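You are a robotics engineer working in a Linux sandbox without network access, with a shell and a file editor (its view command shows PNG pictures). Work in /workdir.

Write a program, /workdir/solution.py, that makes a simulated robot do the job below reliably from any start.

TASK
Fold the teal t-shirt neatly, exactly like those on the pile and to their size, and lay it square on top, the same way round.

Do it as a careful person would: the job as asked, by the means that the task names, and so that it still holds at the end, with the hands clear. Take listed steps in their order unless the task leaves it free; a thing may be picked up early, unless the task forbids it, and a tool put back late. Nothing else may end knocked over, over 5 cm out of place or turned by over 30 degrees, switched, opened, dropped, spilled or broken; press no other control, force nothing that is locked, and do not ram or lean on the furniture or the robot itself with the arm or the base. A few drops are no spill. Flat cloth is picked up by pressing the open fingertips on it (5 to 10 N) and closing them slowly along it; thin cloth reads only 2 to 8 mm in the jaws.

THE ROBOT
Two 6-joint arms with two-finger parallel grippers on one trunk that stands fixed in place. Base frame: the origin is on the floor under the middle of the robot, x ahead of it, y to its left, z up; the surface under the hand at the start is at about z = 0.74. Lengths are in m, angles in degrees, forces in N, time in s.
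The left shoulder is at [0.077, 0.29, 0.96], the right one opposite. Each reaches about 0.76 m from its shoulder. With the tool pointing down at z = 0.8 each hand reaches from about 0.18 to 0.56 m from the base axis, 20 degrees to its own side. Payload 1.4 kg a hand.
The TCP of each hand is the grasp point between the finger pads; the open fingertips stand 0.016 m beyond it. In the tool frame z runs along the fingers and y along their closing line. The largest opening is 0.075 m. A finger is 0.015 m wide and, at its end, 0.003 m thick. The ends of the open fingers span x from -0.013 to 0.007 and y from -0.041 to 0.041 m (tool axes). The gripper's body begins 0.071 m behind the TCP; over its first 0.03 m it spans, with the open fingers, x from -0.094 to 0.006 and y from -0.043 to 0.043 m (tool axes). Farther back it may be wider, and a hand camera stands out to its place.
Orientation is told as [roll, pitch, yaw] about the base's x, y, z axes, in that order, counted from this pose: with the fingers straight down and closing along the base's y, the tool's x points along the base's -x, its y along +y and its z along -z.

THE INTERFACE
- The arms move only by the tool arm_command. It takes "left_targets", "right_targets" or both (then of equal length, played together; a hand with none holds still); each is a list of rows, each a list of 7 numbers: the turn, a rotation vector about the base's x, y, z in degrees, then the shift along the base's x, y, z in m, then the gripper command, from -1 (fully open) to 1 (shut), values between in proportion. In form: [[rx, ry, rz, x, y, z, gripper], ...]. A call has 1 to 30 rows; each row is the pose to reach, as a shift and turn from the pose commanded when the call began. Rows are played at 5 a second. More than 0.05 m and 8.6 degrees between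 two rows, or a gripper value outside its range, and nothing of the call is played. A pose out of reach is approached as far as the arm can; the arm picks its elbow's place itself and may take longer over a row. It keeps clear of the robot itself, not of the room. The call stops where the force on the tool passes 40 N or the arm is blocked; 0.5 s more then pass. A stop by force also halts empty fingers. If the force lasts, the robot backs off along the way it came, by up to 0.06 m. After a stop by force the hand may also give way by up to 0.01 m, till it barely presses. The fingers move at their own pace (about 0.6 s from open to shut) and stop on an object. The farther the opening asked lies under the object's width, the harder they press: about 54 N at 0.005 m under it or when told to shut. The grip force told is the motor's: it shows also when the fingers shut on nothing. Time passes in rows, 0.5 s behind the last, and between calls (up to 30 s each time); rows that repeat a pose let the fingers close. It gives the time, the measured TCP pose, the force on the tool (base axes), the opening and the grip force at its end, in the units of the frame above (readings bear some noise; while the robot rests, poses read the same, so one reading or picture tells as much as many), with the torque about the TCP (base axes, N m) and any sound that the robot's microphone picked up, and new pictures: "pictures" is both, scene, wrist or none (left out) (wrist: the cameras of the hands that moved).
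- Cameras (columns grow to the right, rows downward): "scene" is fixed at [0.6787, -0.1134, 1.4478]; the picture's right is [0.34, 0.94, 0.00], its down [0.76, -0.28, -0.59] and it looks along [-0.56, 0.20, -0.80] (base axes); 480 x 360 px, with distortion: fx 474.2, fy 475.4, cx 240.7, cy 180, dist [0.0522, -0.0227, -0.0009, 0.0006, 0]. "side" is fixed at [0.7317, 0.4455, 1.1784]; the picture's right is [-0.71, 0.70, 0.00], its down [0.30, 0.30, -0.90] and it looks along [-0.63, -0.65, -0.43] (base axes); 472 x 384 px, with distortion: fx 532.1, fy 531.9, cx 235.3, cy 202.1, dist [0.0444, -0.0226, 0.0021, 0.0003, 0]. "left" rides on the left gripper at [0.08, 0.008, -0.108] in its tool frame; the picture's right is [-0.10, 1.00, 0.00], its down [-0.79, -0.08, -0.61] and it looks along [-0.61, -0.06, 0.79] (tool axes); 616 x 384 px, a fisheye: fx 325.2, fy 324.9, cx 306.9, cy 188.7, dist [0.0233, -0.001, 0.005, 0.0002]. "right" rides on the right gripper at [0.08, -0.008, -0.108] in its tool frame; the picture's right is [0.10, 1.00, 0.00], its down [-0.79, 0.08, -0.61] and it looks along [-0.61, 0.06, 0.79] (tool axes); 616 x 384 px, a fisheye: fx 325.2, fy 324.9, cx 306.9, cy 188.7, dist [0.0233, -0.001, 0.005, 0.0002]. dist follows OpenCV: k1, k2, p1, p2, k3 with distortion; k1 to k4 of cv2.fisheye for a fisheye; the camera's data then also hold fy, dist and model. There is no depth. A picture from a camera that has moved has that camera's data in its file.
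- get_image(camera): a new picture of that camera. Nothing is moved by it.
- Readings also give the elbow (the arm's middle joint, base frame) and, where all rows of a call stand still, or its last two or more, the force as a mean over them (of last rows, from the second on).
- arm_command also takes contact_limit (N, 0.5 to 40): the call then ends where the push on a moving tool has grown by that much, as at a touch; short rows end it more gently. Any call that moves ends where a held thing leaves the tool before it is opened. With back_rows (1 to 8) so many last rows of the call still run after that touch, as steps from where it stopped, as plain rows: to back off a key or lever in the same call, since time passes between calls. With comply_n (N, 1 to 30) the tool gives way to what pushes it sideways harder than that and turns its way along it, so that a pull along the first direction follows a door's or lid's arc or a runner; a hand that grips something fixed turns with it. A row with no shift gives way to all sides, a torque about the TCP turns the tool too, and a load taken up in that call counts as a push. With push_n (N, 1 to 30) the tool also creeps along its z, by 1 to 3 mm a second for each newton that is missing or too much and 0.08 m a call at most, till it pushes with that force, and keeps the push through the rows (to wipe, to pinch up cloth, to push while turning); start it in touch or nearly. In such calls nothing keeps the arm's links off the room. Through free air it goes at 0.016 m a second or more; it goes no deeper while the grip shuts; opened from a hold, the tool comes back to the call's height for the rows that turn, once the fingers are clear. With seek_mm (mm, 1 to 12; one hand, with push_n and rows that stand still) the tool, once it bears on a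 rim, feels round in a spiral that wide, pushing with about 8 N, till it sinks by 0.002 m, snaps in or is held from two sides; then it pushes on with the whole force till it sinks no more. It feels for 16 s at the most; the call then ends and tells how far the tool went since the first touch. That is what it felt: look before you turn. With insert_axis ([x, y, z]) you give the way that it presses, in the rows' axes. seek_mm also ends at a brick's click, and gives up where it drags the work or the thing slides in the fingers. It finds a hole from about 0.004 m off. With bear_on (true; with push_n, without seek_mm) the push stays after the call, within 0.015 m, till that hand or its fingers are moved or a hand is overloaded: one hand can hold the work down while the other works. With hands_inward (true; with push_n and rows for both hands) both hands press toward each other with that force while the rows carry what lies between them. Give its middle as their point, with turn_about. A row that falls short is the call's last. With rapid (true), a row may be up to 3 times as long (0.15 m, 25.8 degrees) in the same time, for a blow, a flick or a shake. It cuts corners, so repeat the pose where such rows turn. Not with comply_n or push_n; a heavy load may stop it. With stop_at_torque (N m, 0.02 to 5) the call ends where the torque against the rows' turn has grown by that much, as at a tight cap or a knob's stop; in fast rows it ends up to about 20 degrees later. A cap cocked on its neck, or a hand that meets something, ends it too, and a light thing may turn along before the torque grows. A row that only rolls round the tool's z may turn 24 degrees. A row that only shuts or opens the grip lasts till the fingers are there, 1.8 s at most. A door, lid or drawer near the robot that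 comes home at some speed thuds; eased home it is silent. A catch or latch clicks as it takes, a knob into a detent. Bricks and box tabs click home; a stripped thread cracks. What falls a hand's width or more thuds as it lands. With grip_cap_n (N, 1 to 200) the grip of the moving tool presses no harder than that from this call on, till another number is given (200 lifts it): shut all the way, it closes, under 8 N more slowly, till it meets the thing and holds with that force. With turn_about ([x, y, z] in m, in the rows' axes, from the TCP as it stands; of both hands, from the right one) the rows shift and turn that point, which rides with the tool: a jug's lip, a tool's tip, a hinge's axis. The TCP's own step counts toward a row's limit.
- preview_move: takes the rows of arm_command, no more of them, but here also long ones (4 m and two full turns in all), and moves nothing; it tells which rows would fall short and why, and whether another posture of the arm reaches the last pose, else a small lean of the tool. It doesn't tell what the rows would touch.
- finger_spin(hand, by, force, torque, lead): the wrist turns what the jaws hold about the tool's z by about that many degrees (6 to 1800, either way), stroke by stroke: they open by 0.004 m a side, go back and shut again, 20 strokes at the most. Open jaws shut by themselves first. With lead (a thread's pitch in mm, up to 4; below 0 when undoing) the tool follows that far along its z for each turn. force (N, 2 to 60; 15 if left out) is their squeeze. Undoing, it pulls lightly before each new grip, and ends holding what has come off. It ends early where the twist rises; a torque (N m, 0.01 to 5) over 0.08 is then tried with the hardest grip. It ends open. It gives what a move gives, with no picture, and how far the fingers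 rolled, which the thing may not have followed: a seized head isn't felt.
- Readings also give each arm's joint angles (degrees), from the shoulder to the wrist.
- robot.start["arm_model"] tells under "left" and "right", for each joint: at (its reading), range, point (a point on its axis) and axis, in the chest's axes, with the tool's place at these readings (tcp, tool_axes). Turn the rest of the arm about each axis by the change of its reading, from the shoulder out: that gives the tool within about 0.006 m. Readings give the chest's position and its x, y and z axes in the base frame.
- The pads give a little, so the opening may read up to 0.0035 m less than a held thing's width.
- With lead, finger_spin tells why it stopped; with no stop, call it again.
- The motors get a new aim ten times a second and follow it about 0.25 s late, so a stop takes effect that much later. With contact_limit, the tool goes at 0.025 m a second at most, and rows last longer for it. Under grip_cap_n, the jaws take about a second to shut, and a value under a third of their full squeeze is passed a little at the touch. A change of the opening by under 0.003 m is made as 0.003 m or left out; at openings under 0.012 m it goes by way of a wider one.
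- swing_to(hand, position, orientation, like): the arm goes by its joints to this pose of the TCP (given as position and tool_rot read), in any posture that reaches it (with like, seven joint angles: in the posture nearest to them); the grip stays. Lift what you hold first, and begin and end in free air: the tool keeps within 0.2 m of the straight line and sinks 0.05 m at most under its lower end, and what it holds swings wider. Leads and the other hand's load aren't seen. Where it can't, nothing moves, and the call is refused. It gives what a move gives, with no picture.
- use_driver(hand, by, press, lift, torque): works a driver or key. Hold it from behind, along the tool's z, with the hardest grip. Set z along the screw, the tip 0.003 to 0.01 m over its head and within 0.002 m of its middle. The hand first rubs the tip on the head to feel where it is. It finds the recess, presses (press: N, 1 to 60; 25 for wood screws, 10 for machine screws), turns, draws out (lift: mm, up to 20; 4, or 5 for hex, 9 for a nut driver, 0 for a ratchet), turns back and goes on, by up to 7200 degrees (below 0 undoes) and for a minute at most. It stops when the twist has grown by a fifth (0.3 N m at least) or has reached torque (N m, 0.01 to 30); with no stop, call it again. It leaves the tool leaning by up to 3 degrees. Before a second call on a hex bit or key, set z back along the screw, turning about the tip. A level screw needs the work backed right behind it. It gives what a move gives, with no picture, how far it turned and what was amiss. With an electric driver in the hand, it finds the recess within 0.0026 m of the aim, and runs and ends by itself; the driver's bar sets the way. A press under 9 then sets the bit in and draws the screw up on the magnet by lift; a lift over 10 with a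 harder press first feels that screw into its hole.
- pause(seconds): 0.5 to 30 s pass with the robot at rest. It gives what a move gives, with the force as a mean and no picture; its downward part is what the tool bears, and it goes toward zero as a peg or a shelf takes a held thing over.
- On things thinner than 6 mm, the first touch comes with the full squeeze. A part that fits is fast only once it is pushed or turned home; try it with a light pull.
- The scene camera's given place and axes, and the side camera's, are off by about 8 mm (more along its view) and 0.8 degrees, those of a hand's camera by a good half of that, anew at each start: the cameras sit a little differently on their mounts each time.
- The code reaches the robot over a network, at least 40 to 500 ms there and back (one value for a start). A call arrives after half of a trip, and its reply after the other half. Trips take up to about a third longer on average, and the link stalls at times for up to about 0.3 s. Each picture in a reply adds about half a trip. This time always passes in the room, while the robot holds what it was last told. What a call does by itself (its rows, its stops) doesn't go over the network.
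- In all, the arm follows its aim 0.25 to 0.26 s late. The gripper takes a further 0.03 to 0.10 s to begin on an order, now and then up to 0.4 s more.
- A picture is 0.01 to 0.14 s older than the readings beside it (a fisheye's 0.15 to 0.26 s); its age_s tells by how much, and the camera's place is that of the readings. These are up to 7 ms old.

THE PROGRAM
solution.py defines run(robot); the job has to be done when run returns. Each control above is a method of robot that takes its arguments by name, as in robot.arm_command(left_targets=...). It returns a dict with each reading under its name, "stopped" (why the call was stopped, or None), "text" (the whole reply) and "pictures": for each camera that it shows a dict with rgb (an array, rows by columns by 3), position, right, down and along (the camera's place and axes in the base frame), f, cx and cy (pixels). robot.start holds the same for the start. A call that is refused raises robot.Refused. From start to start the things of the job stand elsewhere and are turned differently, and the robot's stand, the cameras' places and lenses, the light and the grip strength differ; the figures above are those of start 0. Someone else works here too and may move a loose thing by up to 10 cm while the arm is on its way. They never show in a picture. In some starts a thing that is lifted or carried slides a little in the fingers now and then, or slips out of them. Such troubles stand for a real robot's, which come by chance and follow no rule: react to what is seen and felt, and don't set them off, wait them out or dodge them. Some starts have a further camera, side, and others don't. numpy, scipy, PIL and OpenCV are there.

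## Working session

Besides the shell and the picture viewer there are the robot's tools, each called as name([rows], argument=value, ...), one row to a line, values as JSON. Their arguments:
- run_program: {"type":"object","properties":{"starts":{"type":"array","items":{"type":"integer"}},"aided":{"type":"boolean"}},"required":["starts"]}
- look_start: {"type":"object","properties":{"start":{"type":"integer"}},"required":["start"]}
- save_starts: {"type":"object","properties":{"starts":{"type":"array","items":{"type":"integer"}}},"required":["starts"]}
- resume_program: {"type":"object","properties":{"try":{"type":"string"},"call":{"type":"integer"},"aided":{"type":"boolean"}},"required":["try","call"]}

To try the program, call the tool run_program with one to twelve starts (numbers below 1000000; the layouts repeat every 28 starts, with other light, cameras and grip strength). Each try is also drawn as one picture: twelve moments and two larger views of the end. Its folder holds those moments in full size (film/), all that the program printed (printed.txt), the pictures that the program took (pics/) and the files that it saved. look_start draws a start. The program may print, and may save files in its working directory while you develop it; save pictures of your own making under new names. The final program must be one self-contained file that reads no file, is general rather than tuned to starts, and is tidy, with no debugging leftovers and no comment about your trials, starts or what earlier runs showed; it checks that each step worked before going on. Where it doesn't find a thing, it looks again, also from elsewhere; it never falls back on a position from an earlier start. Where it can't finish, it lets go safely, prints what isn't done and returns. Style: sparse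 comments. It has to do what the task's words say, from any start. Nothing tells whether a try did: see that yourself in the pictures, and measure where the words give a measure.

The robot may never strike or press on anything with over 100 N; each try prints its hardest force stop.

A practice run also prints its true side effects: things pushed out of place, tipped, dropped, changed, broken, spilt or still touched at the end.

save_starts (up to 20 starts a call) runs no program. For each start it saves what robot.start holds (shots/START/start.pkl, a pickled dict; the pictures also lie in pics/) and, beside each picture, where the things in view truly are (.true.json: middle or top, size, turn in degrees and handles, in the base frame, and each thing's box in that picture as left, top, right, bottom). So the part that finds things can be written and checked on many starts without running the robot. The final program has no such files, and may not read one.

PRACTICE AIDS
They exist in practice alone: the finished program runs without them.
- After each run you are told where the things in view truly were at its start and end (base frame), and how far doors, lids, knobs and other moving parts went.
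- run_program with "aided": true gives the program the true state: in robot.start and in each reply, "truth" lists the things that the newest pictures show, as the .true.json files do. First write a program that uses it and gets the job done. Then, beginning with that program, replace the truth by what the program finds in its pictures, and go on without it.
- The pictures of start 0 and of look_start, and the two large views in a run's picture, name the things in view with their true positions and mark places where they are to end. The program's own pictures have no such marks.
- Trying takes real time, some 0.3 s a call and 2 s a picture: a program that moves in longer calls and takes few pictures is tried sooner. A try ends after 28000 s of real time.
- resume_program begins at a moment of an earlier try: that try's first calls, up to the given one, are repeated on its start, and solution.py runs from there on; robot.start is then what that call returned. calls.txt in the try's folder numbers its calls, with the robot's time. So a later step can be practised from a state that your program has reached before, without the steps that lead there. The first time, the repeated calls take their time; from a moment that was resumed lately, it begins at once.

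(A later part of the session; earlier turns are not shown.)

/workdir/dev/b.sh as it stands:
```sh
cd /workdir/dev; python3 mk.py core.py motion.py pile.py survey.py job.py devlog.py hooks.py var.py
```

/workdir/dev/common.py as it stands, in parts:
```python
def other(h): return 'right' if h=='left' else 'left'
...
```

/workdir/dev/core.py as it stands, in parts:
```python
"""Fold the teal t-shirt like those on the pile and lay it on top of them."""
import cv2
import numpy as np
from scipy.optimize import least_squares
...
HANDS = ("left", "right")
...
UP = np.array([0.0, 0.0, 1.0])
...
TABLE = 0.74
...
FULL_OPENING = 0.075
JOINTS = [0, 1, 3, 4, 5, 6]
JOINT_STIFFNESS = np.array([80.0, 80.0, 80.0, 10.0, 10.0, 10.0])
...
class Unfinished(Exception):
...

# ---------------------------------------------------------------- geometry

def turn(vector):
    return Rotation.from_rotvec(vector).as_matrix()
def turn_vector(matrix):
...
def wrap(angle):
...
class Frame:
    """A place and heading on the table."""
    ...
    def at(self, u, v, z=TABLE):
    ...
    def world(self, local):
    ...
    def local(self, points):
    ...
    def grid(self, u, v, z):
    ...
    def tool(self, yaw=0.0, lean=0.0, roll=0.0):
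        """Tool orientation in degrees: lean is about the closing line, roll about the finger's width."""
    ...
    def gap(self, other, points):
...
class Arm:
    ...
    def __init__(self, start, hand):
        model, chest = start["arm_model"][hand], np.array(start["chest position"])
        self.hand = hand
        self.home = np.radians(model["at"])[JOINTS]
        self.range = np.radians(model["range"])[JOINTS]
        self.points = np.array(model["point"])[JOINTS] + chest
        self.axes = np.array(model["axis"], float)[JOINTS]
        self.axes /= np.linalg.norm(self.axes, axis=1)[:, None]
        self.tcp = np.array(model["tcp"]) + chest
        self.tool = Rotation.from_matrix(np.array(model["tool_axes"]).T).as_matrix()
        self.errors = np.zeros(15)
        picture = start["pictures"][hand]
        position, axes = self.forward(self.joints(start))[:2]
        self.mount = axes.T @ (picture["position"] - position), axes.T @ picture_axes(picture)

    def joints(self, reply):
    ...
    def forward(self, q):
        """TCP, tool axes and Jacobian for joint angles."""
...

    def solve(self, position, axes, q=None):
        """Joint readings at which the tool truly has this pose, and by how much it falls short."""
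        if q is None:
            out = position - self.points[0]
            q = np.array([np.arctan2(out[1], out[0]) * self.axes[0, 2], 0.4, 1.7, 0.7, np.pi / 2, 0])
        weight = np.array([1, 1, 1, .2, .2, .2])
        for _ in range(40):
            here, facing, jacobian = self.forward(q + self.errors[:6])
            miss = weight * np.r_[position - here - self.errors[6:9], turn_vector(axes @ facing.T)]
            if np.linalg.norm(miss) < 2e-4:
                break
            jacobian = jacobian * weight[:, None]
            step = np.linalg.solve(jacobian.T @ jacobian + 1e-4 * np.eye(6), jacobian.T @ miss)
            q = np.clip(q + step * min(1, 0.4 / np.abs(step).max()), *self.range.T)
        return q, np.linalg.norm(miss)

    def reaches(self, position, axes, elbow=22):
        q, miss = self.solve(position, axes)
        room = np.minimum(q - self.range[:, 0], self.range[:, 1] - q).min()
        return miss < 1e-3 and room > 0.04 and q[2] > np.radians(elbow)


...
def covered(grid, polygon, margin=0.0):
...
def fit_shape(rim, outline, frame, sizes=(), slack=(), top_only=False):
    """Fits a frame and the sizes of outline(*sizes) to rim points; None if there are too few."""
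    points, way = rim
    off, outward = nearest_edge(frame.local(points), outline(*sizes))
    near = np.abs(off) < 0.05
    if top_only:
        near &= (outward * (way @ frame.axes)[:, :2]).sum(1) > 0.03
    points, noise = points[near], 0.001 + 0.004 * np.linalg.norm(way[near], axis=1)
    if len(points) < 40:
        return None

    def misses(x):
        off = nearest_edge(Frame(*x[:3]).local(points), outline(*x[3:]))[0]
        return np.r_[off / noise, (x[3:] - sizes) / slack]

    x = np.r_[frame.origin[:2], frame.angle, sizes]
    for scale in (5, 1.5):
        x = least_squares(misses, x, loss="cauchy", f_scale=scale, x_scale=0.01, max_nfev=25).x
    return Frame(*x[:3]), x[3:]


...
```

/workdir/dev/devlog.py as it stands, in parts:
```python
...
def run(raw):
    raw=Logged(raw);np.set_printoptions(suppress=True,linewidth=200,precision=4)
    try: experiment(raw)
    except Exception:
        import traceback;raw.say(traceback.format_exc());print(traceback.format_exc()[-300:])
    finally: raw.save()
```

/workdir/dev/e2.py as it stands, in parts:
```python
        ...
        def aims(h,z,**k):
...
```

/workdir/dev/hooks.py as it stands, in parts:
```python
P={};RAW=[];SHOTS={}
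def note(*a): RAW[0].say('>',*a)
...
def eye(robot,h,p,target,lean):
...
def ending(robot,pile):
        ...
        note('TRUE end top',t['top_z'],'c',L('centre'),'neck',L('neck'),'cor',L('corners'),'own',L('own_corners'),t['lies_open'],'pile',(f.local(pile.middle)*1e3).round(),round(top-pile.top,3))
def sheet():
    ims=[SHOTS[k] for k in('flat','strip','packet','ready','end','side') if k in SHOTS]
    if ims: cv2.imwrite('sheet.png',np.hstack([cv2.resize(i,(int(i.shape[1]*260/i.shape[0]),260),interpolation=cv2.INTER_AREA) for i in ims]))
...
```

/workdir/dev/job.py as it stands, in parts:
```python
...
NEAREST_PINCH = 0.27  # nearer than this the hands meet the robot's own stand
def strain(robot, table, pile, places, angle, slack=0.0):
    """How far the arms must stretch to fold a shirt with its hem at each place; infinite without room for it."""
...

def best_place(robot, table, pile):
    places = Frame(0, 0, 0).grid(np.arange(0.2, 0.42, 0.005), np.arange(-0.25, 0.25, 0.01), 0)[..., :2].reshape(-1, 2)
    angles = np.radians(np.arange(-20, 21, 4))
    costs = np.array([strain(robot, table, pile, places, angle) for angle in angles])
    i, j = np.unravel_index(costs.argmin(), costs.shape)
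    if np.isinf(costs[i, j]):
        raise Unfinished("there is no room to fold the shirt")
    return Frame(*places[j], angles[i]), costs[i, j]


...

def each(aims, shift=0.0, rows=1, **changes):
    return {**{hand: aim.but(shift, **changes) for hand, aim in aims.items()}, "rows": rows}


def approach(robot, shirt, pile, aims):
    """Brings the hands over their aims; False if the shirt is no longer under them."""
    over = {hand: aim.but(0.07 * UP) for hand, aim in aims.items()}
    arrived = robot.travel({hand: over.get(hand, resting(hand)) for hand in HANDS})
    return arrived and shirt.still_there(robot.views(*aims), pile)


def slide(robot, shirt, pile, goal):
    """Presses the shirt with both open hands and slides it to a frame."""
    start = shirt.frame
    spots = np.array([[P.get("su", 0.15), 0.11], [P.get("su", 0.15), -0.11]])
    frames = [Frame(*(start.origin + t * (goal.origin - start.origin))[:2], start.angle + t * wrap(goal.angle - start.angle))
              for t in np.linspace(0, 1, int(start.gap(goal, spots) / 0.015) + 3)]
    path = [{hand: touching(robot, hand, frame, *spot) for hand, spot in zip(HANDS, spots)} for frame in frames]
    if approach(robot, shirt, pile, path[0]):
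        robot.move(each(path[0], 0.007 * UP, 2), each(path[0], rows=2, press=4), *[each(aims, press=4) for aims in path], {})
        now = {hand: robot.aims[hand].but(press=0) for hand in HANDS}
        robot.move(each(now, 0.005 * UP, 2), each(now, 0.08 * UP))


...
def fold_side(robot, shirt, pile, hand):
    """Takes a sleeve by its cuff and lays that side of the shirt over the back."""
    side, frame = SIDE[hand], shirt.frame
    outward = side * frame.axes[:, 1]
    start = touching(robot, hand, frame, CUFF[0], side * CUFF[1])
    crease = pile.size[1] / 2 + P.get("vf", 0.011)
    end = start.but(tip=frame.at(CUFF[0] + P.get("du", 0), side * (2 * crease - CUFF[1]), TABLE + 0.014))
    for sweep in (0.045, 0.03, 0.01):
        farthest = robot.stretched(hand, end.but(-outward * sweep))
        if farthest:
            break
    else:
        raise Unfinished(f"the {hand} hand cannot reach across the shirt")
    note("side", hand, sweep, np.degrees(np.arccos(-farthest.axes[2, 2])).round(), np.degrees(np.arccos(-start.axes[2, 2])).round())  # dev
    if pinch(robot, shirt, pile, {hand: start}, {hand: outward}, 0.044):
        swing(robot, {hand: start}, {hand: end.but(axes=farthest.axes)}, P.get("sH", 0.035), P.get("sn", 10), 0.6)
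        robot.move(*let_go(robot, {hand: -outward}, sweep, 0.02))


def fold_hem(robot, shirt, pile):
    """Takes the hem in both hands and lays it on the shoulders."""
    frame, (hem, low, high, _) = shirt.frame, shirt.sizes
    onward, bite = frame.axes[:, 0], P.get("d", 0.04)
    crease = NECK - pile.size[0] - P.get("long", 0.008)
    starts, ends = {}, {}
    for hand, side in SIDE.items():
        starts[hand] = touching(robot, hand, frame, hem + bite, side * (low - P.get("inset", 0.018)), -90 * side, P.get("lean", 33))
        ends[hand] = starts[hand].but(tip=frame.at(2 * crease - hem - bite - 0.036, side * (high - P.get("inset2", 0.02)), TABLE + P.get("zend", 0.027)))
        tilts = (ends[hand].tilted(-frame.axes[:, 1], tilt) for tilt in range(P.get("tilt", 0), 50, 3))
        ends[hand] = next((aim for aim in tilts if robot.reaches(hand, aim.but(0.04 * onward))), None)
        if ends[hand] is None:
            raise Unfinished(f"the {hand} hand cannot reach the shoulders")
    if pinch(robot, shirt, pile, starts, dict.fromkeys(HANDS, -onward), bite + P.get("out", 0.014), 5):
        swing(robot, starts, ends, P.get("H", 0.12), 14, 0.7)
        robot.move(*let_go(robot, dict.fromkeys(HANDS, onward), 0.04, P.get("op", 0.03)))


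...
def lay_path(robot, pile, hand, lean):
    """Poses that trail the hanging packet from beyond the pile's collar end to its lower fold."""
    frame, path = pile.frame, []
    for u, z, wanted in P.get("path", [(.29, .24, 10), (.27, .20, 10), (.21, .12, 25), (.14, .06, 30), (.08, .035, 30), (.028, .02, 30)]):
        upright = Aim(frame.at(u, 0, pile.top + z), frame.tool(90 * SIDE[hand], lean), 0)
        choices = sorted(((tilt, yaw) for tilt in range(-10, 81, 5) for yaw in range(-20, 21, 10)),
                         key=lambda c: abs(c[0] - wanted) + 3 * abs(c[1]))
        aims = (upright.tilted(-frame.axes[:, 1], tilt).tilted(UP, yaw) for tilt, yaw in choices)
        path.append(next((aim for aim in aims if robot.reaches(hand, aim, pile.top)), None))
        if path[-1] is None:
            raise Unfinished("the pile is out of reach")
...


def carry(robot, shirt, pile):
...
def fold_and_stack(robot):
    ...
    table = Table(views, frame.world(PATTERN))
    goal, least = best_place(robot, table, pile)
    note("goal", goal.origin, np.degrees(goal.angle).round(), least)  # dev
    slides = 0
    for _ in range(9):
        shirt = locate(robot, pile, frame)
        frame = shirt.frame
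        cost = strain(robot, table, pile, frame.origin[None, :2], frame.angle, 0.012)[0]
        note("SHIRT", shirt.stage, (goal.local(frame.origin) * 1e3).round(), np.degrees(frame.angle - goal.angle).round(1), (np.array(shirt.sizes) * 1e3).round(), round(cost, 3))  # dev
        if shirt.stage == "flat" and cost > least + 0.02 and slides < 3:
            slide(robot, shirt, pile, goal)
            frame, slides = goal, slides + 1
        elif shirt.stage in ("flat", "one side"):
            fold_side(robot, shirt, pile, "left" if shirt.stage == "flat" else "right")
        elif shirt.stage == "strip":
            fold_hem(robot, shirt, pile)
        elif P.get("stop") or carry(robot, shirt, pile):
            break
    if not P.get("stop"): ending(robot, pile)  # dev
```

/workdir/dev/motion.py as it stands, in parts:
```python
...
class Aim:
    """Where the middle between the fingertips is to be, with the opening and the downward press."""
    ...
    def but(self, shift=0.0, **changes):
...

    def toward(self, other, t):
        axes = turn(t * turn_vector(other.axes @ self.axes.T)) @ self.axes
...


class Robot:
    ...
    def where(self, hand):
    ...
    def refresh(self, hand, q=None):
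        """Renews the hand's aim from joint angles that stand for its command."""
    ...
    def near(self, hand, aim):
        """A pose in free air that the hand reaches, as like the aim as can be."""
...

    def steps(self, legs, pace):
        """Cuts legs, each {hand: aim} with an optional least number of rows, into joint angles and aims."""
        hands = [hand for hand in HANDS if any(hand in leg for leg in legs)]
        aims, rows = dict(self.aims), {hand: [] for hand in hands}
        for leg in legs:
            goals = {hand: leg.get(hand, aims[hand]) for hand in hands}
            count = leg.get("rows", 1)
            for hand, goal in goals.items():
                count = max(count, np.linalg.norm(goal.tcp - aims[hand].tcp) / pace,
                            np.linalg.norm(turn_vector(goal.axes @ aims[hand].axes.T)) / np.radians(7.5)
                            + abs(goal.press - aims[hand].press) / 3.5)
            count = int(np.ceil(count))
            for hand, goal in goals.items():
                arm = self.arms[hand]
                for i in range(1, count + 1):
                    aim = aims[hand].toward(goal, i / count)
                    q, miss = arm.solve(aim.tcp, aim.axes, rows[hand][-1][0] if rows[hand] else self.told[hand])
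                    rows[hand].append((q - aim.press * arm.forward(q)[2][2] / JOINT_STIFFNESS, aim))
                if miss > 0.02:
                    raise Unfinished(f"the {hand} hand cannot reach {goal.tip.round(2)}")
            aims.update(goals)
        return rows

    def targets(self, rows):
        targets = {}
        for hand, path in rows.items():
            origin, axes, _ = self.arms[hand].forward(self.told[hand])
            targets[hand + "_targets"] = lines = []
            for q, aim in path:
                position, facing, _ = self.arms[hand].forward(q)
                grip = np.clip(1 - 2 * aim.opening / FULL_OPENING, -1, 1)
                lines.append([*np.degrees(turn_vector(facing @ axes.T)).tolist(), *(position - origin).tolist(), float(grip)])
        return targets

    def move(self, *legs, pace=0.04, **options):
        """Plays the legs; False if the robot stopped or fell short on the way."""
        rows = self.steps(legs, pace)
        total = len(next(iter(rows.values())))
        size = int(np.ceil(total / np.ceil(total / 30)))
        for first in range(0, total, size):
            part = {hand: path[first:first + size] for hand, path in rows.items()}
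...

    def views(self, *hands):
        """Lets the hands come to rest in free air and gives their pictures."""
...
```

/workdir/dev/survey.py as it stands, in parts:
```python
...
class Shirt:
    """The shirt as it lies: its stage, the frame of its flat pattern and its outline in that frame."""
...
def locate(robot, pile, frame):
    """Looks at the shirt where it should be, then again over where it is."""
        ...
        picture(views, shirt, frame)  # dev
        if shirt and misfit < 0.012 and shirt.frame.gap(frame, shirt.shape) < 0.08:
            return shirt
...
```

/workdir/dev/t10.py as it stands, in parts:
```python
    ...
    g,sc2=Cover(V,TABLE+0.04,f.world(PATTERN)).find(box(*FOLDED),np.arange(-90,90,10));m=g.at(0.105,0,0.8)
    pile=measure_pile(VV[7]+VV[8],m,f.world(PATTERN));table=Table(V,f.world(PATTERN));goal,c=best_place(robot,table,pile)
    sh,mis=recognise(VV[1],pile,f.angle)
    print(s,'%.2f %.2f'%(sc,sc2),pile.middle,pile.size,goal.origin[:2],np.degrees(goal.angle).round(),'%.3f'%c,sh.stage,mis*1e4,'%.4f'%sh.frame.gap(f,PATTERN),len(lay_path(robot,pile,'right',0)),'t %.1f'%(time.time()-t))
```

run_program(starts=[0,1,2,16,19,25], aided=true)

```text
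start 0: the program ran to its end; ended at 139 s after 58 calls; force stops 0; side effects: none; picture: runs/019_start0/film.png
truly, at the start (base frame, m): teal t-shirt middle [0.448, 0.027, 0.742], its own corners (two of the hem, then the upper outer ends) [[0.228, -0.154, 0.742], [0.206, 0.178, 0.742], [0.545, 0.287, 0.743], [0.58, -0.217, 0.743]], the middle of its top edge [0.65, 0.041, 0.742], 100% lying open; folded teal t-shirt middle [0.368, -0.428, 0.792], turned -64.0 degrees; folded teal t-shirt middle [0.378, -0.43, 0.771], turned -63.0 degrees; folded teal t-shirt middle [0.37, -0.428, 0.75], turned -66.0 degrees
truly, at the end (base frame, m): teal t-shirt middle [0.517, 0.002, 0.749], its own corners (two of the hem, then the upper outer ends) [[0.535, -0.127, 0.751], [0.556, 0.133, 0.775], [0.559, -0.009, 0.757], [0.6, -0.214, 0.742]], the middle of its top edge [0.656, 0.048, 0.742], 52% lying open; folded teal t-shirt middle [0.368, -0.428, 0.792], turned -64.0 degrees; folded teal t-shirt middle [0.378, -0.43, 0.771], turned -63.0 degrees; folded teal t-shirt middle [0.37, -0.428, 0.75], turned -66.0 degrees
^^^^^^^^^^^
  File "solution.py", line 948, in fold_and_stack
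    shirt = locate(robot, pile, frame)
  File "solution.py", line 735, in locate
    raise Unfinished("the shirt does not lie as any stage of the fold should")
<run_path>.Unfinished: the shirt does not lie as any stage of the fold should

start 1: the program ran to its end; ended at 127 s after 51 calls; force stops 0; side effects: prize tee is still touched; picture: runs/019_start1/film.png
truly, at the start (base frame, m): teal t-shirt middle [0.503, 0.077, 0.742], its own corners (two of the hem, then the upper outer ends) [[0.309, -0.132, 0.742], [0.243, 0.195, 0.742], [0.566, 0.347, 0.743], [0.665, -0.148, 0.743]], the middle of its top edge [0.702, 0.117, 0.742], 100% lying open; folded teal t-shirt middle [0.385, -0.306, 0.792], turned -118.0 degrees; folded teal t-shirt middle [0.391, -0.308, 0.771], turned -117.0 degrees; folded teal t-shirt middle [0.388, -0.301, 0.75], turned -119.0 degrees
truly, at the end (base frame, m): teal t-shirt middle [0.411, -0.31, 0.821], its own corners (two of the hem, then the upper outer ends) [[0.474, -0.298, 0.804], [0.419, -0.345, 0.808], [0.492, -0.32, 0.809], [0.493, -0.364, 0.799]], the middle of its top edge [0.479, -0.385, 0.803], 25% lying open; folded teal t-shirt middle [0.385, -0.306, 0.792], turned -118.0 degrees; folded teal t-shirt middle [0.391, -0.308, 0.771], turned -117.0 degrees; folded teal t-shirt middle [0.388, -0.301, 0.75], turned -119.0 degrees
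^^^^^^^^^^^^^^^^^^^^^^^^^^^^^^^^^^^^^^^
  File "solution.py", line 503, in move
    rows = self.steps(legs, pace)
  File "solution.py", line 486, in steps
    raise Unfinished(f"the {hand} hand cannot reach {goal.tip.round(2)}")
<run_path>.Unfinished: the right hand cannot reach [ 0.28 -0.25  0.82]

start 2: the program ran to its end; ended at 39 s after 16 calls; force stops 0; side effects: none; picture: runs/019_start2/film.png
truly, at the start (base frame, m): teal t-shirt middle [0.555, 0.153, 0.742], its own corners (two of the hem, then the upper outer ends) [[0.351, -0.046, 0.742], [0.301, 0.283, 0.742], [0.631, 0.419, 0.743], [0.706, -0.08, 0.743]], the middle of its top edge [0.756, 0.183, 0.742], 100% lying open; folded teal t-shirt middle [0.562, -0.273, 0.792], turned -106.0 degrees; folded teal t-shirt middle [0.571, -0.281, 0.771], turned -105.0 degrees; folded teal t-shirt middle [0.566, -0.273, 0.75], turned -107.0 degrees
truly, at the end (base frame, m): teal t-shirt middle [0.555, 0.153, 0.742], its own corners (two of the hem, then the upper outer ends) [[0.351, -0.046, 0.742], [0.301, 0.283, 0.742], [0.631, 0.419, 0.743], [0.706, -0.08, 0.743]], the middle of its top edge [0.756, 0.183, 0.742], 100% lying open; folded teal t-shirt middle [0.562, -0.273, 0.792], turned -106.0 degrees; folded teal t-shirt middle [0.571, -0.281, 0.771], turned -105.0 degrees; folded teal t-shirt middle [0.566, -0.273, 0.75], turned -107.0 degrees
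    ~~~~~~~~~^^^^^^^^^^^^^^^^^^^^^^^^^^
  File "solution.py", line 503, in move
    rows = self.steps(legs, pace)
  File "solution.py", line 486, in steps
    raise Unfinished(f"the {hand} hand cannot reach {goal.tip.round(2)}")
<run_path>.Unfinished: the right hand cannot reach [ 0.54 -0.05  0.97]

start 16: the program ran to its end; ended at 88 s after 36 calls; force stops 0; side effects: none; picture: runs/019_start16/film.png
truly, at the start (base frame, m): teal t-shirt middle [0.574, 0.123, 0.742], its own corners (two of the hem, then the upper outer ends) [[0.373, -0.08, 0.742], [0.318, 0.249, 0.742], [0.646, 0.391, 0.743], [0.729, -0.107, 0.743]], the middle of its top edge [0.774, 0.156, 0.742], 100% lying open; folded teal t-shirt middle [0.559, -0.318, 0.792], turned -67.0 degrees
truly, at the end (base frame, m): teal t-shirt middle [0.511, 0.111, 0.742], its own corners (two of the hem, then the upper outer ends) [[0.298, -0.074, 0.742], [0.276, 0.258, 0.742], [0.593, 0.37, 0.742], [0.647, -0.127, 0.742]], the middle of its top edge [0.712, 0.131, 0.742], 100% lying open; folded teal t-shirt middle [0.559, -0.318, 0.792], turned -67.0 degrees; folded teal t-shirt middle [0.569, -0.32, 0.771], turned -66.0 degrees; folded teal t-shirt middle [0.562, -0.315, 0.75], turned -68.0 degrees
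    ~~~~~~~~~^^^^^^^^^^^^^^^^^^^^^^^^^^
  File "solution.py", line 503, in move
    rows = self.steps(legs, pace)
  File "solution.py", line 486, in steps
    raise Unfinished(f"the {hand} hand cannot reach {goal.tip.round(2)}")
<run_path>.Unfinished: the right hand cannot reach [ 0.44 -0.01  0.81]

start 19: the program ran to its end; ended at 139 s after 53 calls; force stops 0; side effects: none; picture: runs/019_start19/film.png
truly, at the start (base frame, m): teal t-shirt middle [0.486, -0.007, 0.742], its own corners (two of the hem, then the upper outer ends) [[0.239, -0.149, 0.742], [0.273, 0.182, 0.742], [0.626, 0.233, 0.743], [0.575, -0.27, 0.743]], the middle of its top edge [0.688, -0.027, 0.742], 100% lying open; folded teal t-shirt middle [0.295, -0.397, 0.792], turned -90.0 degrees; folded teal t-shirt middle [0.308, -0.398, 0.771], turned -89.0 degrees; folded teal t-shirt middle [0.3, -0.395, 0.75], turned -91.0 degrees
truly, at the end (base frame, m): teal t-shirt middle [0.29, -0.398, 0.821], its own corners (two of the hem, then the upper outer ends) [[0.371, -0.358, 0.81], [0.344, -0.429, 0.815], [0.324, -0.376, 0.818], [0.338, -0.453, 0.827]], the middle of its top edge [0.409, -0.384, 0.802], 26% lying open; folded teal t-shirt middle [0.295, -0.397, 0.792], turned -90.0 degrees; folded teal t-shirt middle [0.308, -0.398, 0.771], turned -89.0 degrees; folded teal t-shirt middle [0.3, -0.395, 0.75], turned -91.0 degrees

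start 25: the program ran to its end; ended at 197 s after 80 calls; force stops 0; side effects: none; picture: runs/019_start25/film.png
truly, at the start (base frame, m): teal t-shirt middle [0.423, -0.094, 0.742], its own corners (two of the hem, then the upper outer ends) [[0.223, -0.298, 0.742], [0.167, 0.031, 0.742], [0.493, 0.174, 0.743], [0.579, -0.323, 0.743]], the middle of its top edge [0.623, -0.06, 0.742], 100% lying open; folded teal t-shirt middle [0.469, -0.533, 0.792], turned -109.0 degrees; folded teal t-shirt middle [0.477, -0.54, 0.771], turned -107.0 degrees; folded teal t-shirt middle [0.472, -0.531, 0.75], turned -110.0 degrees
truly, at the end (base frame, m): teal t-shirt middle [0.461, 0.016, 0.751], its own corners (two of the hem, then the upper outer ends) [[0.268, -0.138, 0.753], [0.242, 0.09, 0.754], [0.535, 0.025, 0.759], [0.573, 0.047, 0.752]], the middle of its top edge [0.618, 0.078, 0.753], 44% lying open; folded teal t-shirt middle [0.469, -0.533, 0.792], turned -109.0 degrees; folded teal t-shirt middle [0.477, -0.54, 0.771], turned -107.0 degrees; folded teal t-shirt middle [0.472, -0.531, 0.75], turned -110.0 degrees
```

```bash
cd /workdir/dev; python3 sheets.py '^> (SHIRT|TRUE end|side|lay|goal|pick|stages)' | cut -c1-170
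```

```text
0 > goal [0.245 0.    0.   ] 0.0 0.07244098901781762
0 > stages [('flat', 16), ('one side', 165), ('strip', 558), ('packet', 783)]
0 > SHIRT flat [-30.  11.] 3.7 [] inf
0 > stages [('flat', 33), ('one side', 194), ('strip', 448), ('packet', 751)]
0 > SHIRT flat [-21.  -8.] 5.4 [] inf
0 > stages [('flat', 66), ('one side', 212), ('strip', 547), ('packet', 760)]
0 > SHIRT flat [-21. -11.] 5.7 [] inf
0 > stages [('flat', 101), ('one side', 201), ('strip', 454), ('packet', 745)]
0 > SHIRT flat [-21. -12.] 5.8 [] inf
0 > side left 0.045 24.0 0.0
0 > stages [('flat', 255), ('one side', 90), ('strip', 88), ('packet', 503)]
0 > stages [('flat', 217), ('one side', 102), ('strip', 100), ('packet', 539)]
0 > SHIRT strip [-27.  -3.] -0.5 [ 33. 149. 130.  71.] inf
0 > stages [('one side', 527), ('packet', 206)]
0 > stages [('one side', 386), ('strip', 335), ('packet', 265)]
0 > stages [('one side', 310), ('strip', 89), ('packet', 173)]
0 > stages [('one side', 220), ('strip', 103), ('packet', 85)]
0 <run_path>.Unfinished: the shirt does not lie as any stage of the fold should
1 > goal [0.26 0.14 0.  ] -12.0 0.0924315163328073
1 > stages [('flat', 1), ('one side', 160), ('strip', 450), ('packet', 787)]
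1 > SHIRT flat [  41. -105.] 23.6 [] inf
1 > stages [('flat', 0), ('one side', 143), ('strip', 594), ('packet', 787)]
1 > SHIRT flat [  2. -18.] 5.6 [] 0.098
1 > side left 0.045 24.0 15.0
1 > stages [('flat', 252), ('one side', 5), ('strip', 190), ('packet', 451)]
1 > SHIRT one side [  1. -17.] 7.6 [119.  91.] 0.102
1 > side right 0.045 46.0 9.0
1 > stages [('one side', 67), ('strip', 6), ('packet', 240)]
1 > SHIRT strip [-3. -9.] 4.8 [ 10. 110.  91.   4.] 0.096
1 > stages [('packet', 22)]
1 > SHIRT packet [-14. -16.] 6.3 [215. 103.  96.  -2.] 0.083
1 > pick lean 12
1 > lay [27, 19, 15, 32, 19, 32]
1 <run_path>.Unfinished: the right hand cannot reach [ 0.28 -0.25  0.82]
2 > goal [0.28 0.13 0.  ] 0.0 0.15056358604248174
2 <run_path>.Unfinished: the right hand cannot reach [ 0.54 -0.05  0.97]
16 > goal [0.275 0.09  0.   ] 0.0 0.12603959677717536
16 > stages [('flat', 36), ('one side', 672), ('strip', 401), ('packet', 790)]
16 > SHIRT flat [ 78. -14.] 9.3 [] 0.29
16 > stages [('flat', 0), ('one side', 150), ('strip', 452), ('packet', 734)]
16 > SHIRT flat [14. -7.] 5.2 [] 0.158
16 > stages [('flat', 0), ('one side', 144), ('strip', 456), ('packet', 718)]
16 > SHIRT flat [ 9. -6.] 4.8 [] 0.149
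16 <run_path>.Unfinished: the right hand cannot reach [ 0.44 -0.01  0.81]
19 > goal [0.245 0.    0.   ] 0.0 0.07255189813751844
19 > stages [('flat', 14), ('one side', 161), ('strip', 950), ('packet', 789)]
19 > SHIRT flat [ 4. 19.] -5.7 [] 0.077
19 > side left 0.045 35.0 15.0
19 > stages [('flat', 332), ('one side', 14), ('strip', 190), ('packet', 404)]
19 > SHIRT one side [ 5. 25.] -3.9 [92. 84.] 0.078
19 > side right 0.045 32.0 6.0
19 > stages [('one side', 323), ('strip', 15), ('packet', 155)]
19 > SHIRT strip [ 3. 31.] -7.2 [ 9. 88. 87.  1.] 0.076
19 > stages [('packet', 37)]
19 > SHIRT packet [-5. 32.] -7.3 [217.  88.  88.  -0.] 0.067
19 > pick lean 0
19 > lay [15, 10, 25, 30, 30, 30]
19 ! right hand out of reach, approached as far as the arm can: row 1 (row 1: the arm would meet the robot's body; short by 0.007 m and 0.0 degrees)
19 ! right hand out of reach, approached as far as the arm can: row 1 (row 1: the arm would meet the robot's body; short by 0.004 m and 3.0 degrees)
19 > TRUE end top 0.846 c [-5, -1] neck [114, 13] cor [[-93, -92], [113, -68], [109, 67], [-101, 76]] own [[76, 39], [49, -32], [29, 21], [43, -56]] 0.26 pile [-9. -0.] 0
25 > goal [0.245 0.    0.   ] 0.0 0.07244091870538936
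25 > stages [('flat', 0), ('one side', 156), ('strip', 376), ('packet', 755)]
25 > SHIRT flat [ -51. -134.] 10.4 [] inf
25 > stages [('flat', 14), ('one side', 155), ('strip', 217), ('packet', 746)]
25 > SHIRT flat [-19.   6.] -4.8 [] inf
25 > stages [('flat', 53), ('one side', 200), ('strip', 250), ('packet', 722)]
25 > SHIRT flat [-19.  10.] -5.3 [] inf
25 > stages [('flat', 84), ('one side', 229), ('strip', 191), ('packet', 689)]
25 > SHIRT flat [-20.  12.] -5.5 [] inf
25 > side left 0.045 29.0 9.0
25 > stages [('flat', 320), ('one side', 76), ('strip', 240), ('packet', 457)]
25 > SHIRT one side [-19.  21.] -4.3 [95. 91.] inf
25 > side right 0.045 27.0 0.0
25 > stages [('flat', 512), ('one side', 80), ('strip', 73), ('packet', 280)]
25 > SHIRT strip [-24.  10.] -3.9 [ 31. 110.  92.  -1.] inf
25 > stages [('flat', 541), ('one side', 113), ('strip', 83), ('packet', 289)]
25 > SHIRT strip [-23.  16.] -4.7 [ 32. 106.  94.  -0.] inf
25 > stages [('flat', 510), ('one side', 82), ('strip', 86), ('packet', 291)]
25 > stages [('flat', 515), ('one side', 53), ('strip', 81), ('packet', 282)]
25 > SHIRT one side [ -5. -30.] 24.6 [162. -64.] inf
25 > side right 0.045 36.0 27.0
25 > stages [('one side', 215), ('strip', 11), ('packet', 88)]
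25 > stages [('strip', 12), ('packet', 72)]
25 > stages [('strip', 15), ('packet', 133)]
25 > SHIRT strip [ -1. -15.] 10.4 [ 12. 139.  18.  -0.] 0.075
25 > TRUE end top 0.779 c [-186, 516] neck [-58, 626] cor [[-300, 299], [0, 617], [-12, 631], [-417, 536]] own [[-319, 308], [-417, 515], [-119, 549], [-90, 582]] 0.44 pi
```

View /tmp/g.png

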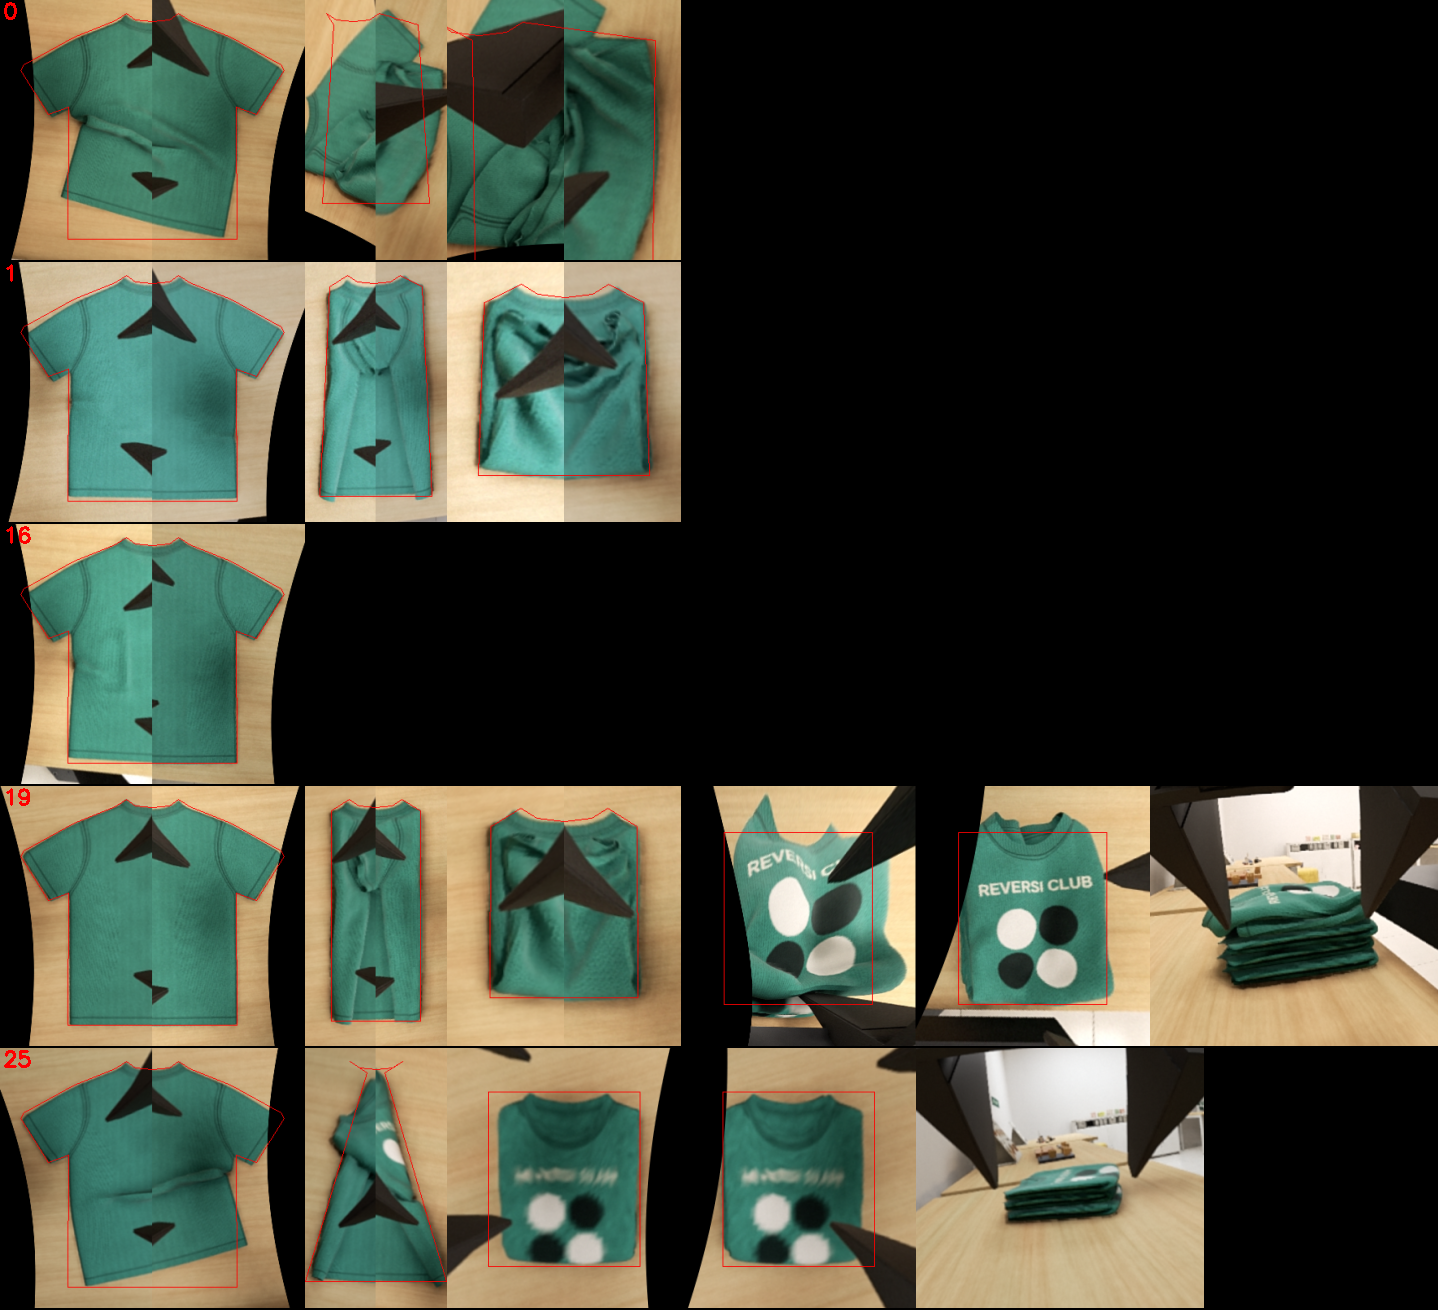

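```bash
cd /workdir/dev; cat > ed.py <<'E'
def sub(f,a,b,n=1):
    s=open('/workdir/dev/'+f).read();assert a in s,(f,a[:60]);open('/workdir/dev/'+f,'w').write(s.replace(a,b) if n==0 else s.replace(a,b,n))
def between(f,a,b,new):
    s=open('/workdir/dev/'+f).read();i=s.index(a);j=s.index(b,i+1) if b else len(s);open('/workdir/dev/'+f,'w').write(s[:i]+new+s[j:])
E
python3 - <<'E'
from ed import *
between('core.py','    def solve(self','\n\n# ------','''    def solve(self, position, axes, q=None):
        """Joint readings at which the tool truly has this pose, and the miss in place and turn; the turn yields first."""
        if q is None:
            out = position - self.points[0]
            q = np.array([np.arctan2(out[1], out[0]) * self.axes[0, 2], 0.4, 1.7, 0.7, np.pi / 2, 0])
        for i in range(30):
            here, facing, jacobian = self.forward(q + self.errors[:6])
            miss = np.r_[position - here - self.errors[6:9], turn_vector(axes @ facing.T)]
            weight = np.repeat([1, 0.2 if i < 14 else 0.04], 3)
            if np.linalg.norm(weight * miss) < 1e-4:
                break
            jacobian = jacobian * weight[:, None]
            pull = jacobian.T @ (weight * miss)
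            jacobian[:, np.where(pull > 0, q >= self.range[:, 1], q <= self.range[:, 0])] = 0
            step = np.linalg.solve(jacobian.T @ jacobian + 5e-5 * np.eye(6), jacobian.T @ (weight * miss))
            q = np.clip(q + step * 0.4 / max(0.4, np.abs(step).max()), *self.range.T)
        return q, np.linalg.norm(miss[:3]), np.linalg.norm(miss[3:])

    def reaches(self, position, axes):
        return max(self.solve(position, axes)[1:]) < 0.005
''')
sub('core.py','''        self.range = np.radians(model["range"])[JOINTS]
''','''        self.range = np.radians(model["range"])[JOINTS] + [0.035, -0.035]
        self.range[2, 0] = np.radians(20)  # the elbow stays bent
''')
sub('core.py','''    x = np.r_[frame.origin[:2], frame.angle, sizes]
    for scale in (5, 1.5):
        x = least_squares(misses, x, loss="cauchy", f_scale=scale, x_scale=0.01, max_nfev=25).x
''','''    x, play = np.r_[frame.origin[:2], frame.angle, sizes], np.r_[1, 1, 1, 7 * np.array(slack)]
    bounds = x - play, x + play
    for scale in (5, 1.5):
        x = least_squares(misses, x, bounds=bounds, loss="cauchy", f_scale=scale, x_scale=0.01, max_nfev=25).x
''')
between('motion.py','    def steps(self','    def views(self','''    def steps(self, legs, pace):
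        """Cuts legs, each {hand: aim} with an optional least number of rows, into rows of {hand: (joint angles, aim)}."""
        hands = [hand for hand in HANDS if any(hand in leg for leg in legs)]
        rows = [{hand: (self.told[hand], self.aims[hand]) for hand in hands}]
        for leg in legs:
            ends = {hand: (aim, leg.get(hand, aim)) for hand, (_, aim) in rows[-1].items()}
            count = int(np.ceil(max(leg.get("rows", 1), *(a.rows_to(b, pace) for a, b in ends.values()))))
            for i in range(1, count + 1):
                rows.append({})
                for hand, (start, goal) in ends.items():
                    arm, aim = self.arms[hand], start.toward(goal, i / count)
                    q, miss, _ = arm.solve(aim.tcp, aim.axes, rows[-2][hand][0])
                    rows[-1][hand] = q - aim.press * arm.forward(q)[2][2] / JOINT_STIFFNESS, aim
                    if i == count and miss > 0.02:
                        raise Unfinished(f"the {hand} hand cannot reach {goal.tip.round(2)}")
        return rows

    def targets(self, rows):
        targets = {}
        for hand in rows[0]:
            origin, axes, _ = self.arms[hand].forward(self.told[hand])
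            targets[hand + "_targets"] = lines = []
            for q, aim in (row[hand] for row in rows):
                position, facing, _ = self.arms[hand].forward(q)
                grip = np.clip(1 - 2 * aim.opening / FULL_OPENING, -1, 1)
                lines.append([*np.degrees(turn_vector(facing @ axes.T)).tolist(), *(position - origin).tolist(), float(grip)])
        return targets

    def play(self, rows, **options):
        """Plays the rows after the first, splitting any that are too long; False if the robot stopped or fell short."""
        queue, rows = rows[:0:-1], rows[:1]
        while queue:
            last, row = rows[-1], queue[-1]
            if all(self.pose(h, last[h][0]).rows_to(self.pose(h, row[h][0]), 0.046) < 1.08 for h in row):
                rows.append(queue.pop())
            else:
                queue.append({h: ((last[h][0] + row[h][0]) / 2, last[h][1].toward(row[h][1], 0.5)) for h in row})
        for part in np.array_split(rows[1:], (len(rows) + 28) // 30):
            self.reply = self.robot.arm_command(**self.targets(part), **options)
            failed = self.reply["stopped"] or "out of reach" in self.reply["text"]
            for hand in part[-1]:
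                self.told[hand], self.aims[hand] = part[-1][hand]
                if failed:
                    self.refresh(hand, self.arms[hand].joints(self.reply))
            if failed:
                return False
        return True

    def move(self, *legs, pace=0.04, **options):
        return self.play(self.steps(legs, pace), **options)

    def travel(self, aims):
        """Goes through free air by the joints, never below the straight way."""
        rows = [{hand: (self.told[hand], self.aims[hand]) for hand in aims}]
        goals = {hand: self.arms[hand].solve(aim.tcp, aim.axes)[0] for hand, aim in aims.items()}
        count = int(np.ceil(max(2, *(self.aims[hand].rows_to(aim, 0.04) for hand, aim in aims.items()),
                                *(np.abs(q - self.told[hand]).max() / 0.14 for hand, q in goals.items()))))
        for t in np.arange(1, count + 1) / count:
            rows.append({})
            for hand, aim in aims.items():
                q = self.told[hand] + t * (goals[hand] - self.told[hand])
                pose = self.pose(hand, q, aim.opening)
                pose.tip[2] = max(pose.tip[2], self.aims[hand].toward(aim, t).tip[2])
                rows[-1][hand] = self.arms[hand].solve(pose.tcp, pose.axes, q)[0], pose
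        return self.play(rows)

''')
sub('motion.py','''    def toward(self, other, t):''','''    def rows_to(self, other, pace):
        return max(np.linalg.norm(other.tcp - self.tcp) / pace,
                   np.degrees(np.linalg.norm(turn_vector(other.axes @ self.axes.T))) / 7.5 + abs(other.press - self.press) / 3.5)

    def toward(self, other, t):''')
between('job.py','def best_place(','def each(','''def best_place(robot, table, pile, shirt):
    """A frame with room to fold in, within easy reach and not far from the shirt."""
    places = Frame(0, 0, 0).grid(np.arange(0.2, 0.42, 0.005), np.arange(-0.25, 0.25, 0.01), 0)[..., :2].reshape(-1, 2)
    best = np.inf, None
    for angle in np.radians(np.arange(-20, 21, 2)):
        way = places + Frame(0, 0, angle).world([0.22, 0]) - shirt.frame.world([0.22, 0])
        costs = (strain(robot, table, pile, places, angle) + 0.12 * np.linalg.norm(way, axis=1)
                 + 0.04 * abs(wrap(angle - shirt.frame.angle)))
        if costs.min() < best[0]:
            best = costs.min(), Frame(*places[costs.argmin()], angle)
    if best[1] is None:
        raise Unfinished("there is no room to fold the shirt")
    return best


def touching(robot, hand, frame, u, v, yaw=0, least=0):
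    """A pose with both fingertips on the cloth that leans no more than it takes to get there; None if out of reach."""
    poses = (Aim(frame.at(u, v, TABLE + 0.001 + 0.005 * np.sin(np.radians(lean))), frame.tool(yaw, lean))
             for lean in range(least, 43, 3))
    return next((aim for aim in poses if robot.reaches(hand, aim)), None)


''')
sub('job.py','''{hand: aim.but(0.07 * UP) for hand, aim in aims.items()}''','''{hand: robot.near(hand, aim.but(0.07 * UP)) for hand, aim in aims.items()}''')
between('job.py','def slide(','\n\n# ------','''def handholds(robot, shirt, goal):
    """Spots for the left and right hand from which the shirt is drawn to the goal with the least cloth pushed ahead."""
    cloth = Frame(0, 0, 0).grid(np.arange(0.01, 0.44, 0.02), np.arange(-0.25, 0.26, 0.02), 0)
    cloth = cloth[covered(cloth, shirt.shape)][:, :2]
    way = shirt.frame.local(goal.world(cloth)) - cloth
    way /= np.linalg.norm(way, axis=1)[:, None] + 1e-9
    friction = np.r_[way.mean(0), (cloth[:, 0] * way[:, 1] - cloth[:, 1] * way[:, 0]).mean()]

    def pushed(pair):
        (a, b), (c, d) = pair
        pulls = (np.linalg.pinv([[1, 0, 1, 0], [0, 1, 0, 1], [-b, a, -d, c]]) @ friction).reshape(2, 2)
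        sizes = np.linalg.norm(pulls, axis=1) + 1e-9
        ahead = pair + np.arange(0, 0.5, 0.01)[:, None, None] * pulls / sizes[:, None]
        return sizes @ (covered(ahead, shirt.shape).sum(0) + 5)

    @functools.cache
    def usable(hand, u, v):
        return all(f.at(u, v)[0] > NEAREST_PINCH and touching(robot, hand, f, u, v) for f in (shirt.frame, goal))

    spots = [(u, v) for u in (0.04, 0.08, 0.14, 0.22, 0.29, 0.36) for v in (0.11, 0.0, -0.11)
             if covered(np.array([[u, v - 0.05], [u, v + 0.05]]), shirt.shape).all()]
    pairs = [np.array([a, b]) for a in spots for b in spots if a[1] - b[1] > 0.2 or a[1] >= b[1] and abs(a[0] - b[0]) > 0.24]
    return next((pair for pair in sorted(pairs, key=pushed) if all(usable(h, *spot) for h, spot in zip(HANDS, pair))), None)


def slide(robot, shirt, pile, goal):
    """Presses the shirt with both open hands and slides it to a frame."""
    start, spots = shirt.frame, handholds(robot, shirt, goal)
    note("slide", spots is not None and spots.ravel(), (start.local(goal.origin) * 1e3).round(), np.degrees(goal.angle - start.angle).round())  # dev
    if spots is None:
        raise Unfinished("the shirt lies out of reach")
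    apart = (spots - spots.mean(0)) / np.linalg.norm(spots[0] - spots[1])
    ends = [{hand: touching(robot, hand, frame, *spot) for hand, spot in zip(HANDS, spots)} for frame in (start, goal)]
    taut = {hand: ends[1][hand].but(goal.axes[:, :2] @ (0.008 * out)) for hand, out in zip(HANDS, apart)}
    if approach(robot, shirt, pile, ends[0]):
        robot.move(each(ends[0], 0.007 * UP, 2), each(ends[0], rows=2, press=P.get("sf", 5)), {},
                   each(taut, rows=int(start.gap(goal, spots) / 0.015) + 2, press=P.get("sf", 5)), {})
        now = {hand: robot.aims[hand].but(press=0) for hand in HANDS}
        robot.move(each(now, 0.005 * UP, 2), each(now, 0.08 * UP))
''')
sub('core.py','import cv2\n','import functools\n\nimport cv2\n')
sub('job.py','''    crease = pile.size[1] / 2''','''    if start is None:
        raise Unfinished(f"the {hand} hand cannot reach the sleeve")
    crease = pile.size[1] / 2''')
sub('job.py','''        ends[hand] = starts[hand].but(''','''        if starts[hand] is None:
            raise Unfinished(f"the {hand} hand cannot reach the hem")
        ends[hand] = starts[hand].but(''')
between('job.py','    goal, least = best_place','        elif shirt.stage in ("flat"','''    slides = 0
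    for _ in range(9):
        shirt = locate(robot, pile, frame)
        frame = shirt.frame
        least, goal = best_place(robot, table, pile, shirt)
        cost = strain(robot, table, pile, frame.origin[None, :2], frame.angle, 0.012)[0]
        note("SHIRT", shirt.stage, (frame.origin[:2] * 1e3).round(), np.degrees(frame.angle).round(1), (np.array(shirt.sizes) * 1e3).round(), round(cost, 3), round(least, 3))  # dev
        if shirt.stage == "flat" and cost > least + 0.015 and slides < 3:
            slide(robot, shirt, pile, goal)
            frame, slides = goal, slides + 1
''')
sub('survey.py','misfit < 0.012','misfit < 0.006')
sub('job.py','P.get("long", 0.008)','P.get("long", 0.002)')
sub('job.py','(.028, .02, 30)','(.02, .02, 30)')
sub('job.py','P.get("du", 0)','P.get("du", 0.005)')
sub('hooks.py','''    if not P.get("stop"): ending''' if 0 else "def sheet():","def sheet():")
sub('job.py','''        elif P.get("stop") or carry(robot, shirt, pile):
            break
    if not P.get("stop"): ending(robot, pile)  # dev''','''        elif P.get("stop") or carry(robot, shirt, pile):
            if not P.get("stop"): ending(robot, pile)  # dev
            break''')
sub('devlog.py','print(traceback.format_exc()[-300:])','print(traceback.format_exc().strip().split("\\n")[-1][-100:])')
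sub('t10.py','goal,c=best_place(robot,table,pile)',"S=Shirt('flat',f);c,goal=best_place(robot,table,pile,S);hh=handholds(robot,S,goal)")
sub('t10.py',"'%.2f %.2f'%(sc,sc2),pile.middle,pile.size,","f.origin[:2],np.degrees(f.angle).round(),hh.ravel(),")
E
./b.sh; python3 t10.py
```

```text
40 keys
0 [0.212 0.011] 4.0 [ 0.36  0.11  0.36 -0.11] [0.245 0.   ] 2.0 0.078 flat 0.0 0.0013 6 t 3.3
1 [0.275 0.029] 11.0 [0.29 0.11 0.04 0.11] [0.245 0.12 ] -2.0 0.108 flat 0.36 0.0020 6 t 3.3
2 [0.329 0.115] 8.0 [ 0.04  0.11  0.04 -0.11] [0.28 0.13] 0.0 0.162 flat 51.120000000000005 0.0007 6 t 3.1
3 [0.204 0.086] -5.0 [ 0.36  0.11  0.08 -0.11] [0.245 0.04 ] -2.0 0.082 flat 33.480000000000004 0.0017 6 t 3.0
4 [0.271 0.133] -7.0 [ 0.04 -0.11  0.29 -0.11] [0.245 0.06 ] -2.0 0.087 flat 0.0 0.0013 6 t 2.9
5 [0.249 0.107] 0.0 [ 0.04 -0.11  0.29 -0.11] [0.245 0.09 ] -2.0 0.088 flat 0.0 0.0022 6 t 2.7
6 [ 0.269 -0.091] 1.0 [0.04 0.11 0.29 0.11] [ 0.245 -0.04 ] 2.0 0.082 flat 0.0 0.0014 6 t 3.2
7 [0.231 0.036] 13.0 [ 0.36  0.11  0.04 -0.11] [0.245 0.09 ] -2.0 0.096 flat 0.0 0.0026 6 t 3.1
8 [0.302 0.063] 6.0 [ 0.04  0.11  0.04 -0.11] [0.245 0.08 ] 2.0 0.098 flat 0.0 0.0015 6 t 2.9
9 [0.22  0.109] 6.0 [ 0.36 -0.11  0.08 -0.11] [0.245 0.05 ] 2.0 0.091 flat 61.56 0.0027 6 t 3.0
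```

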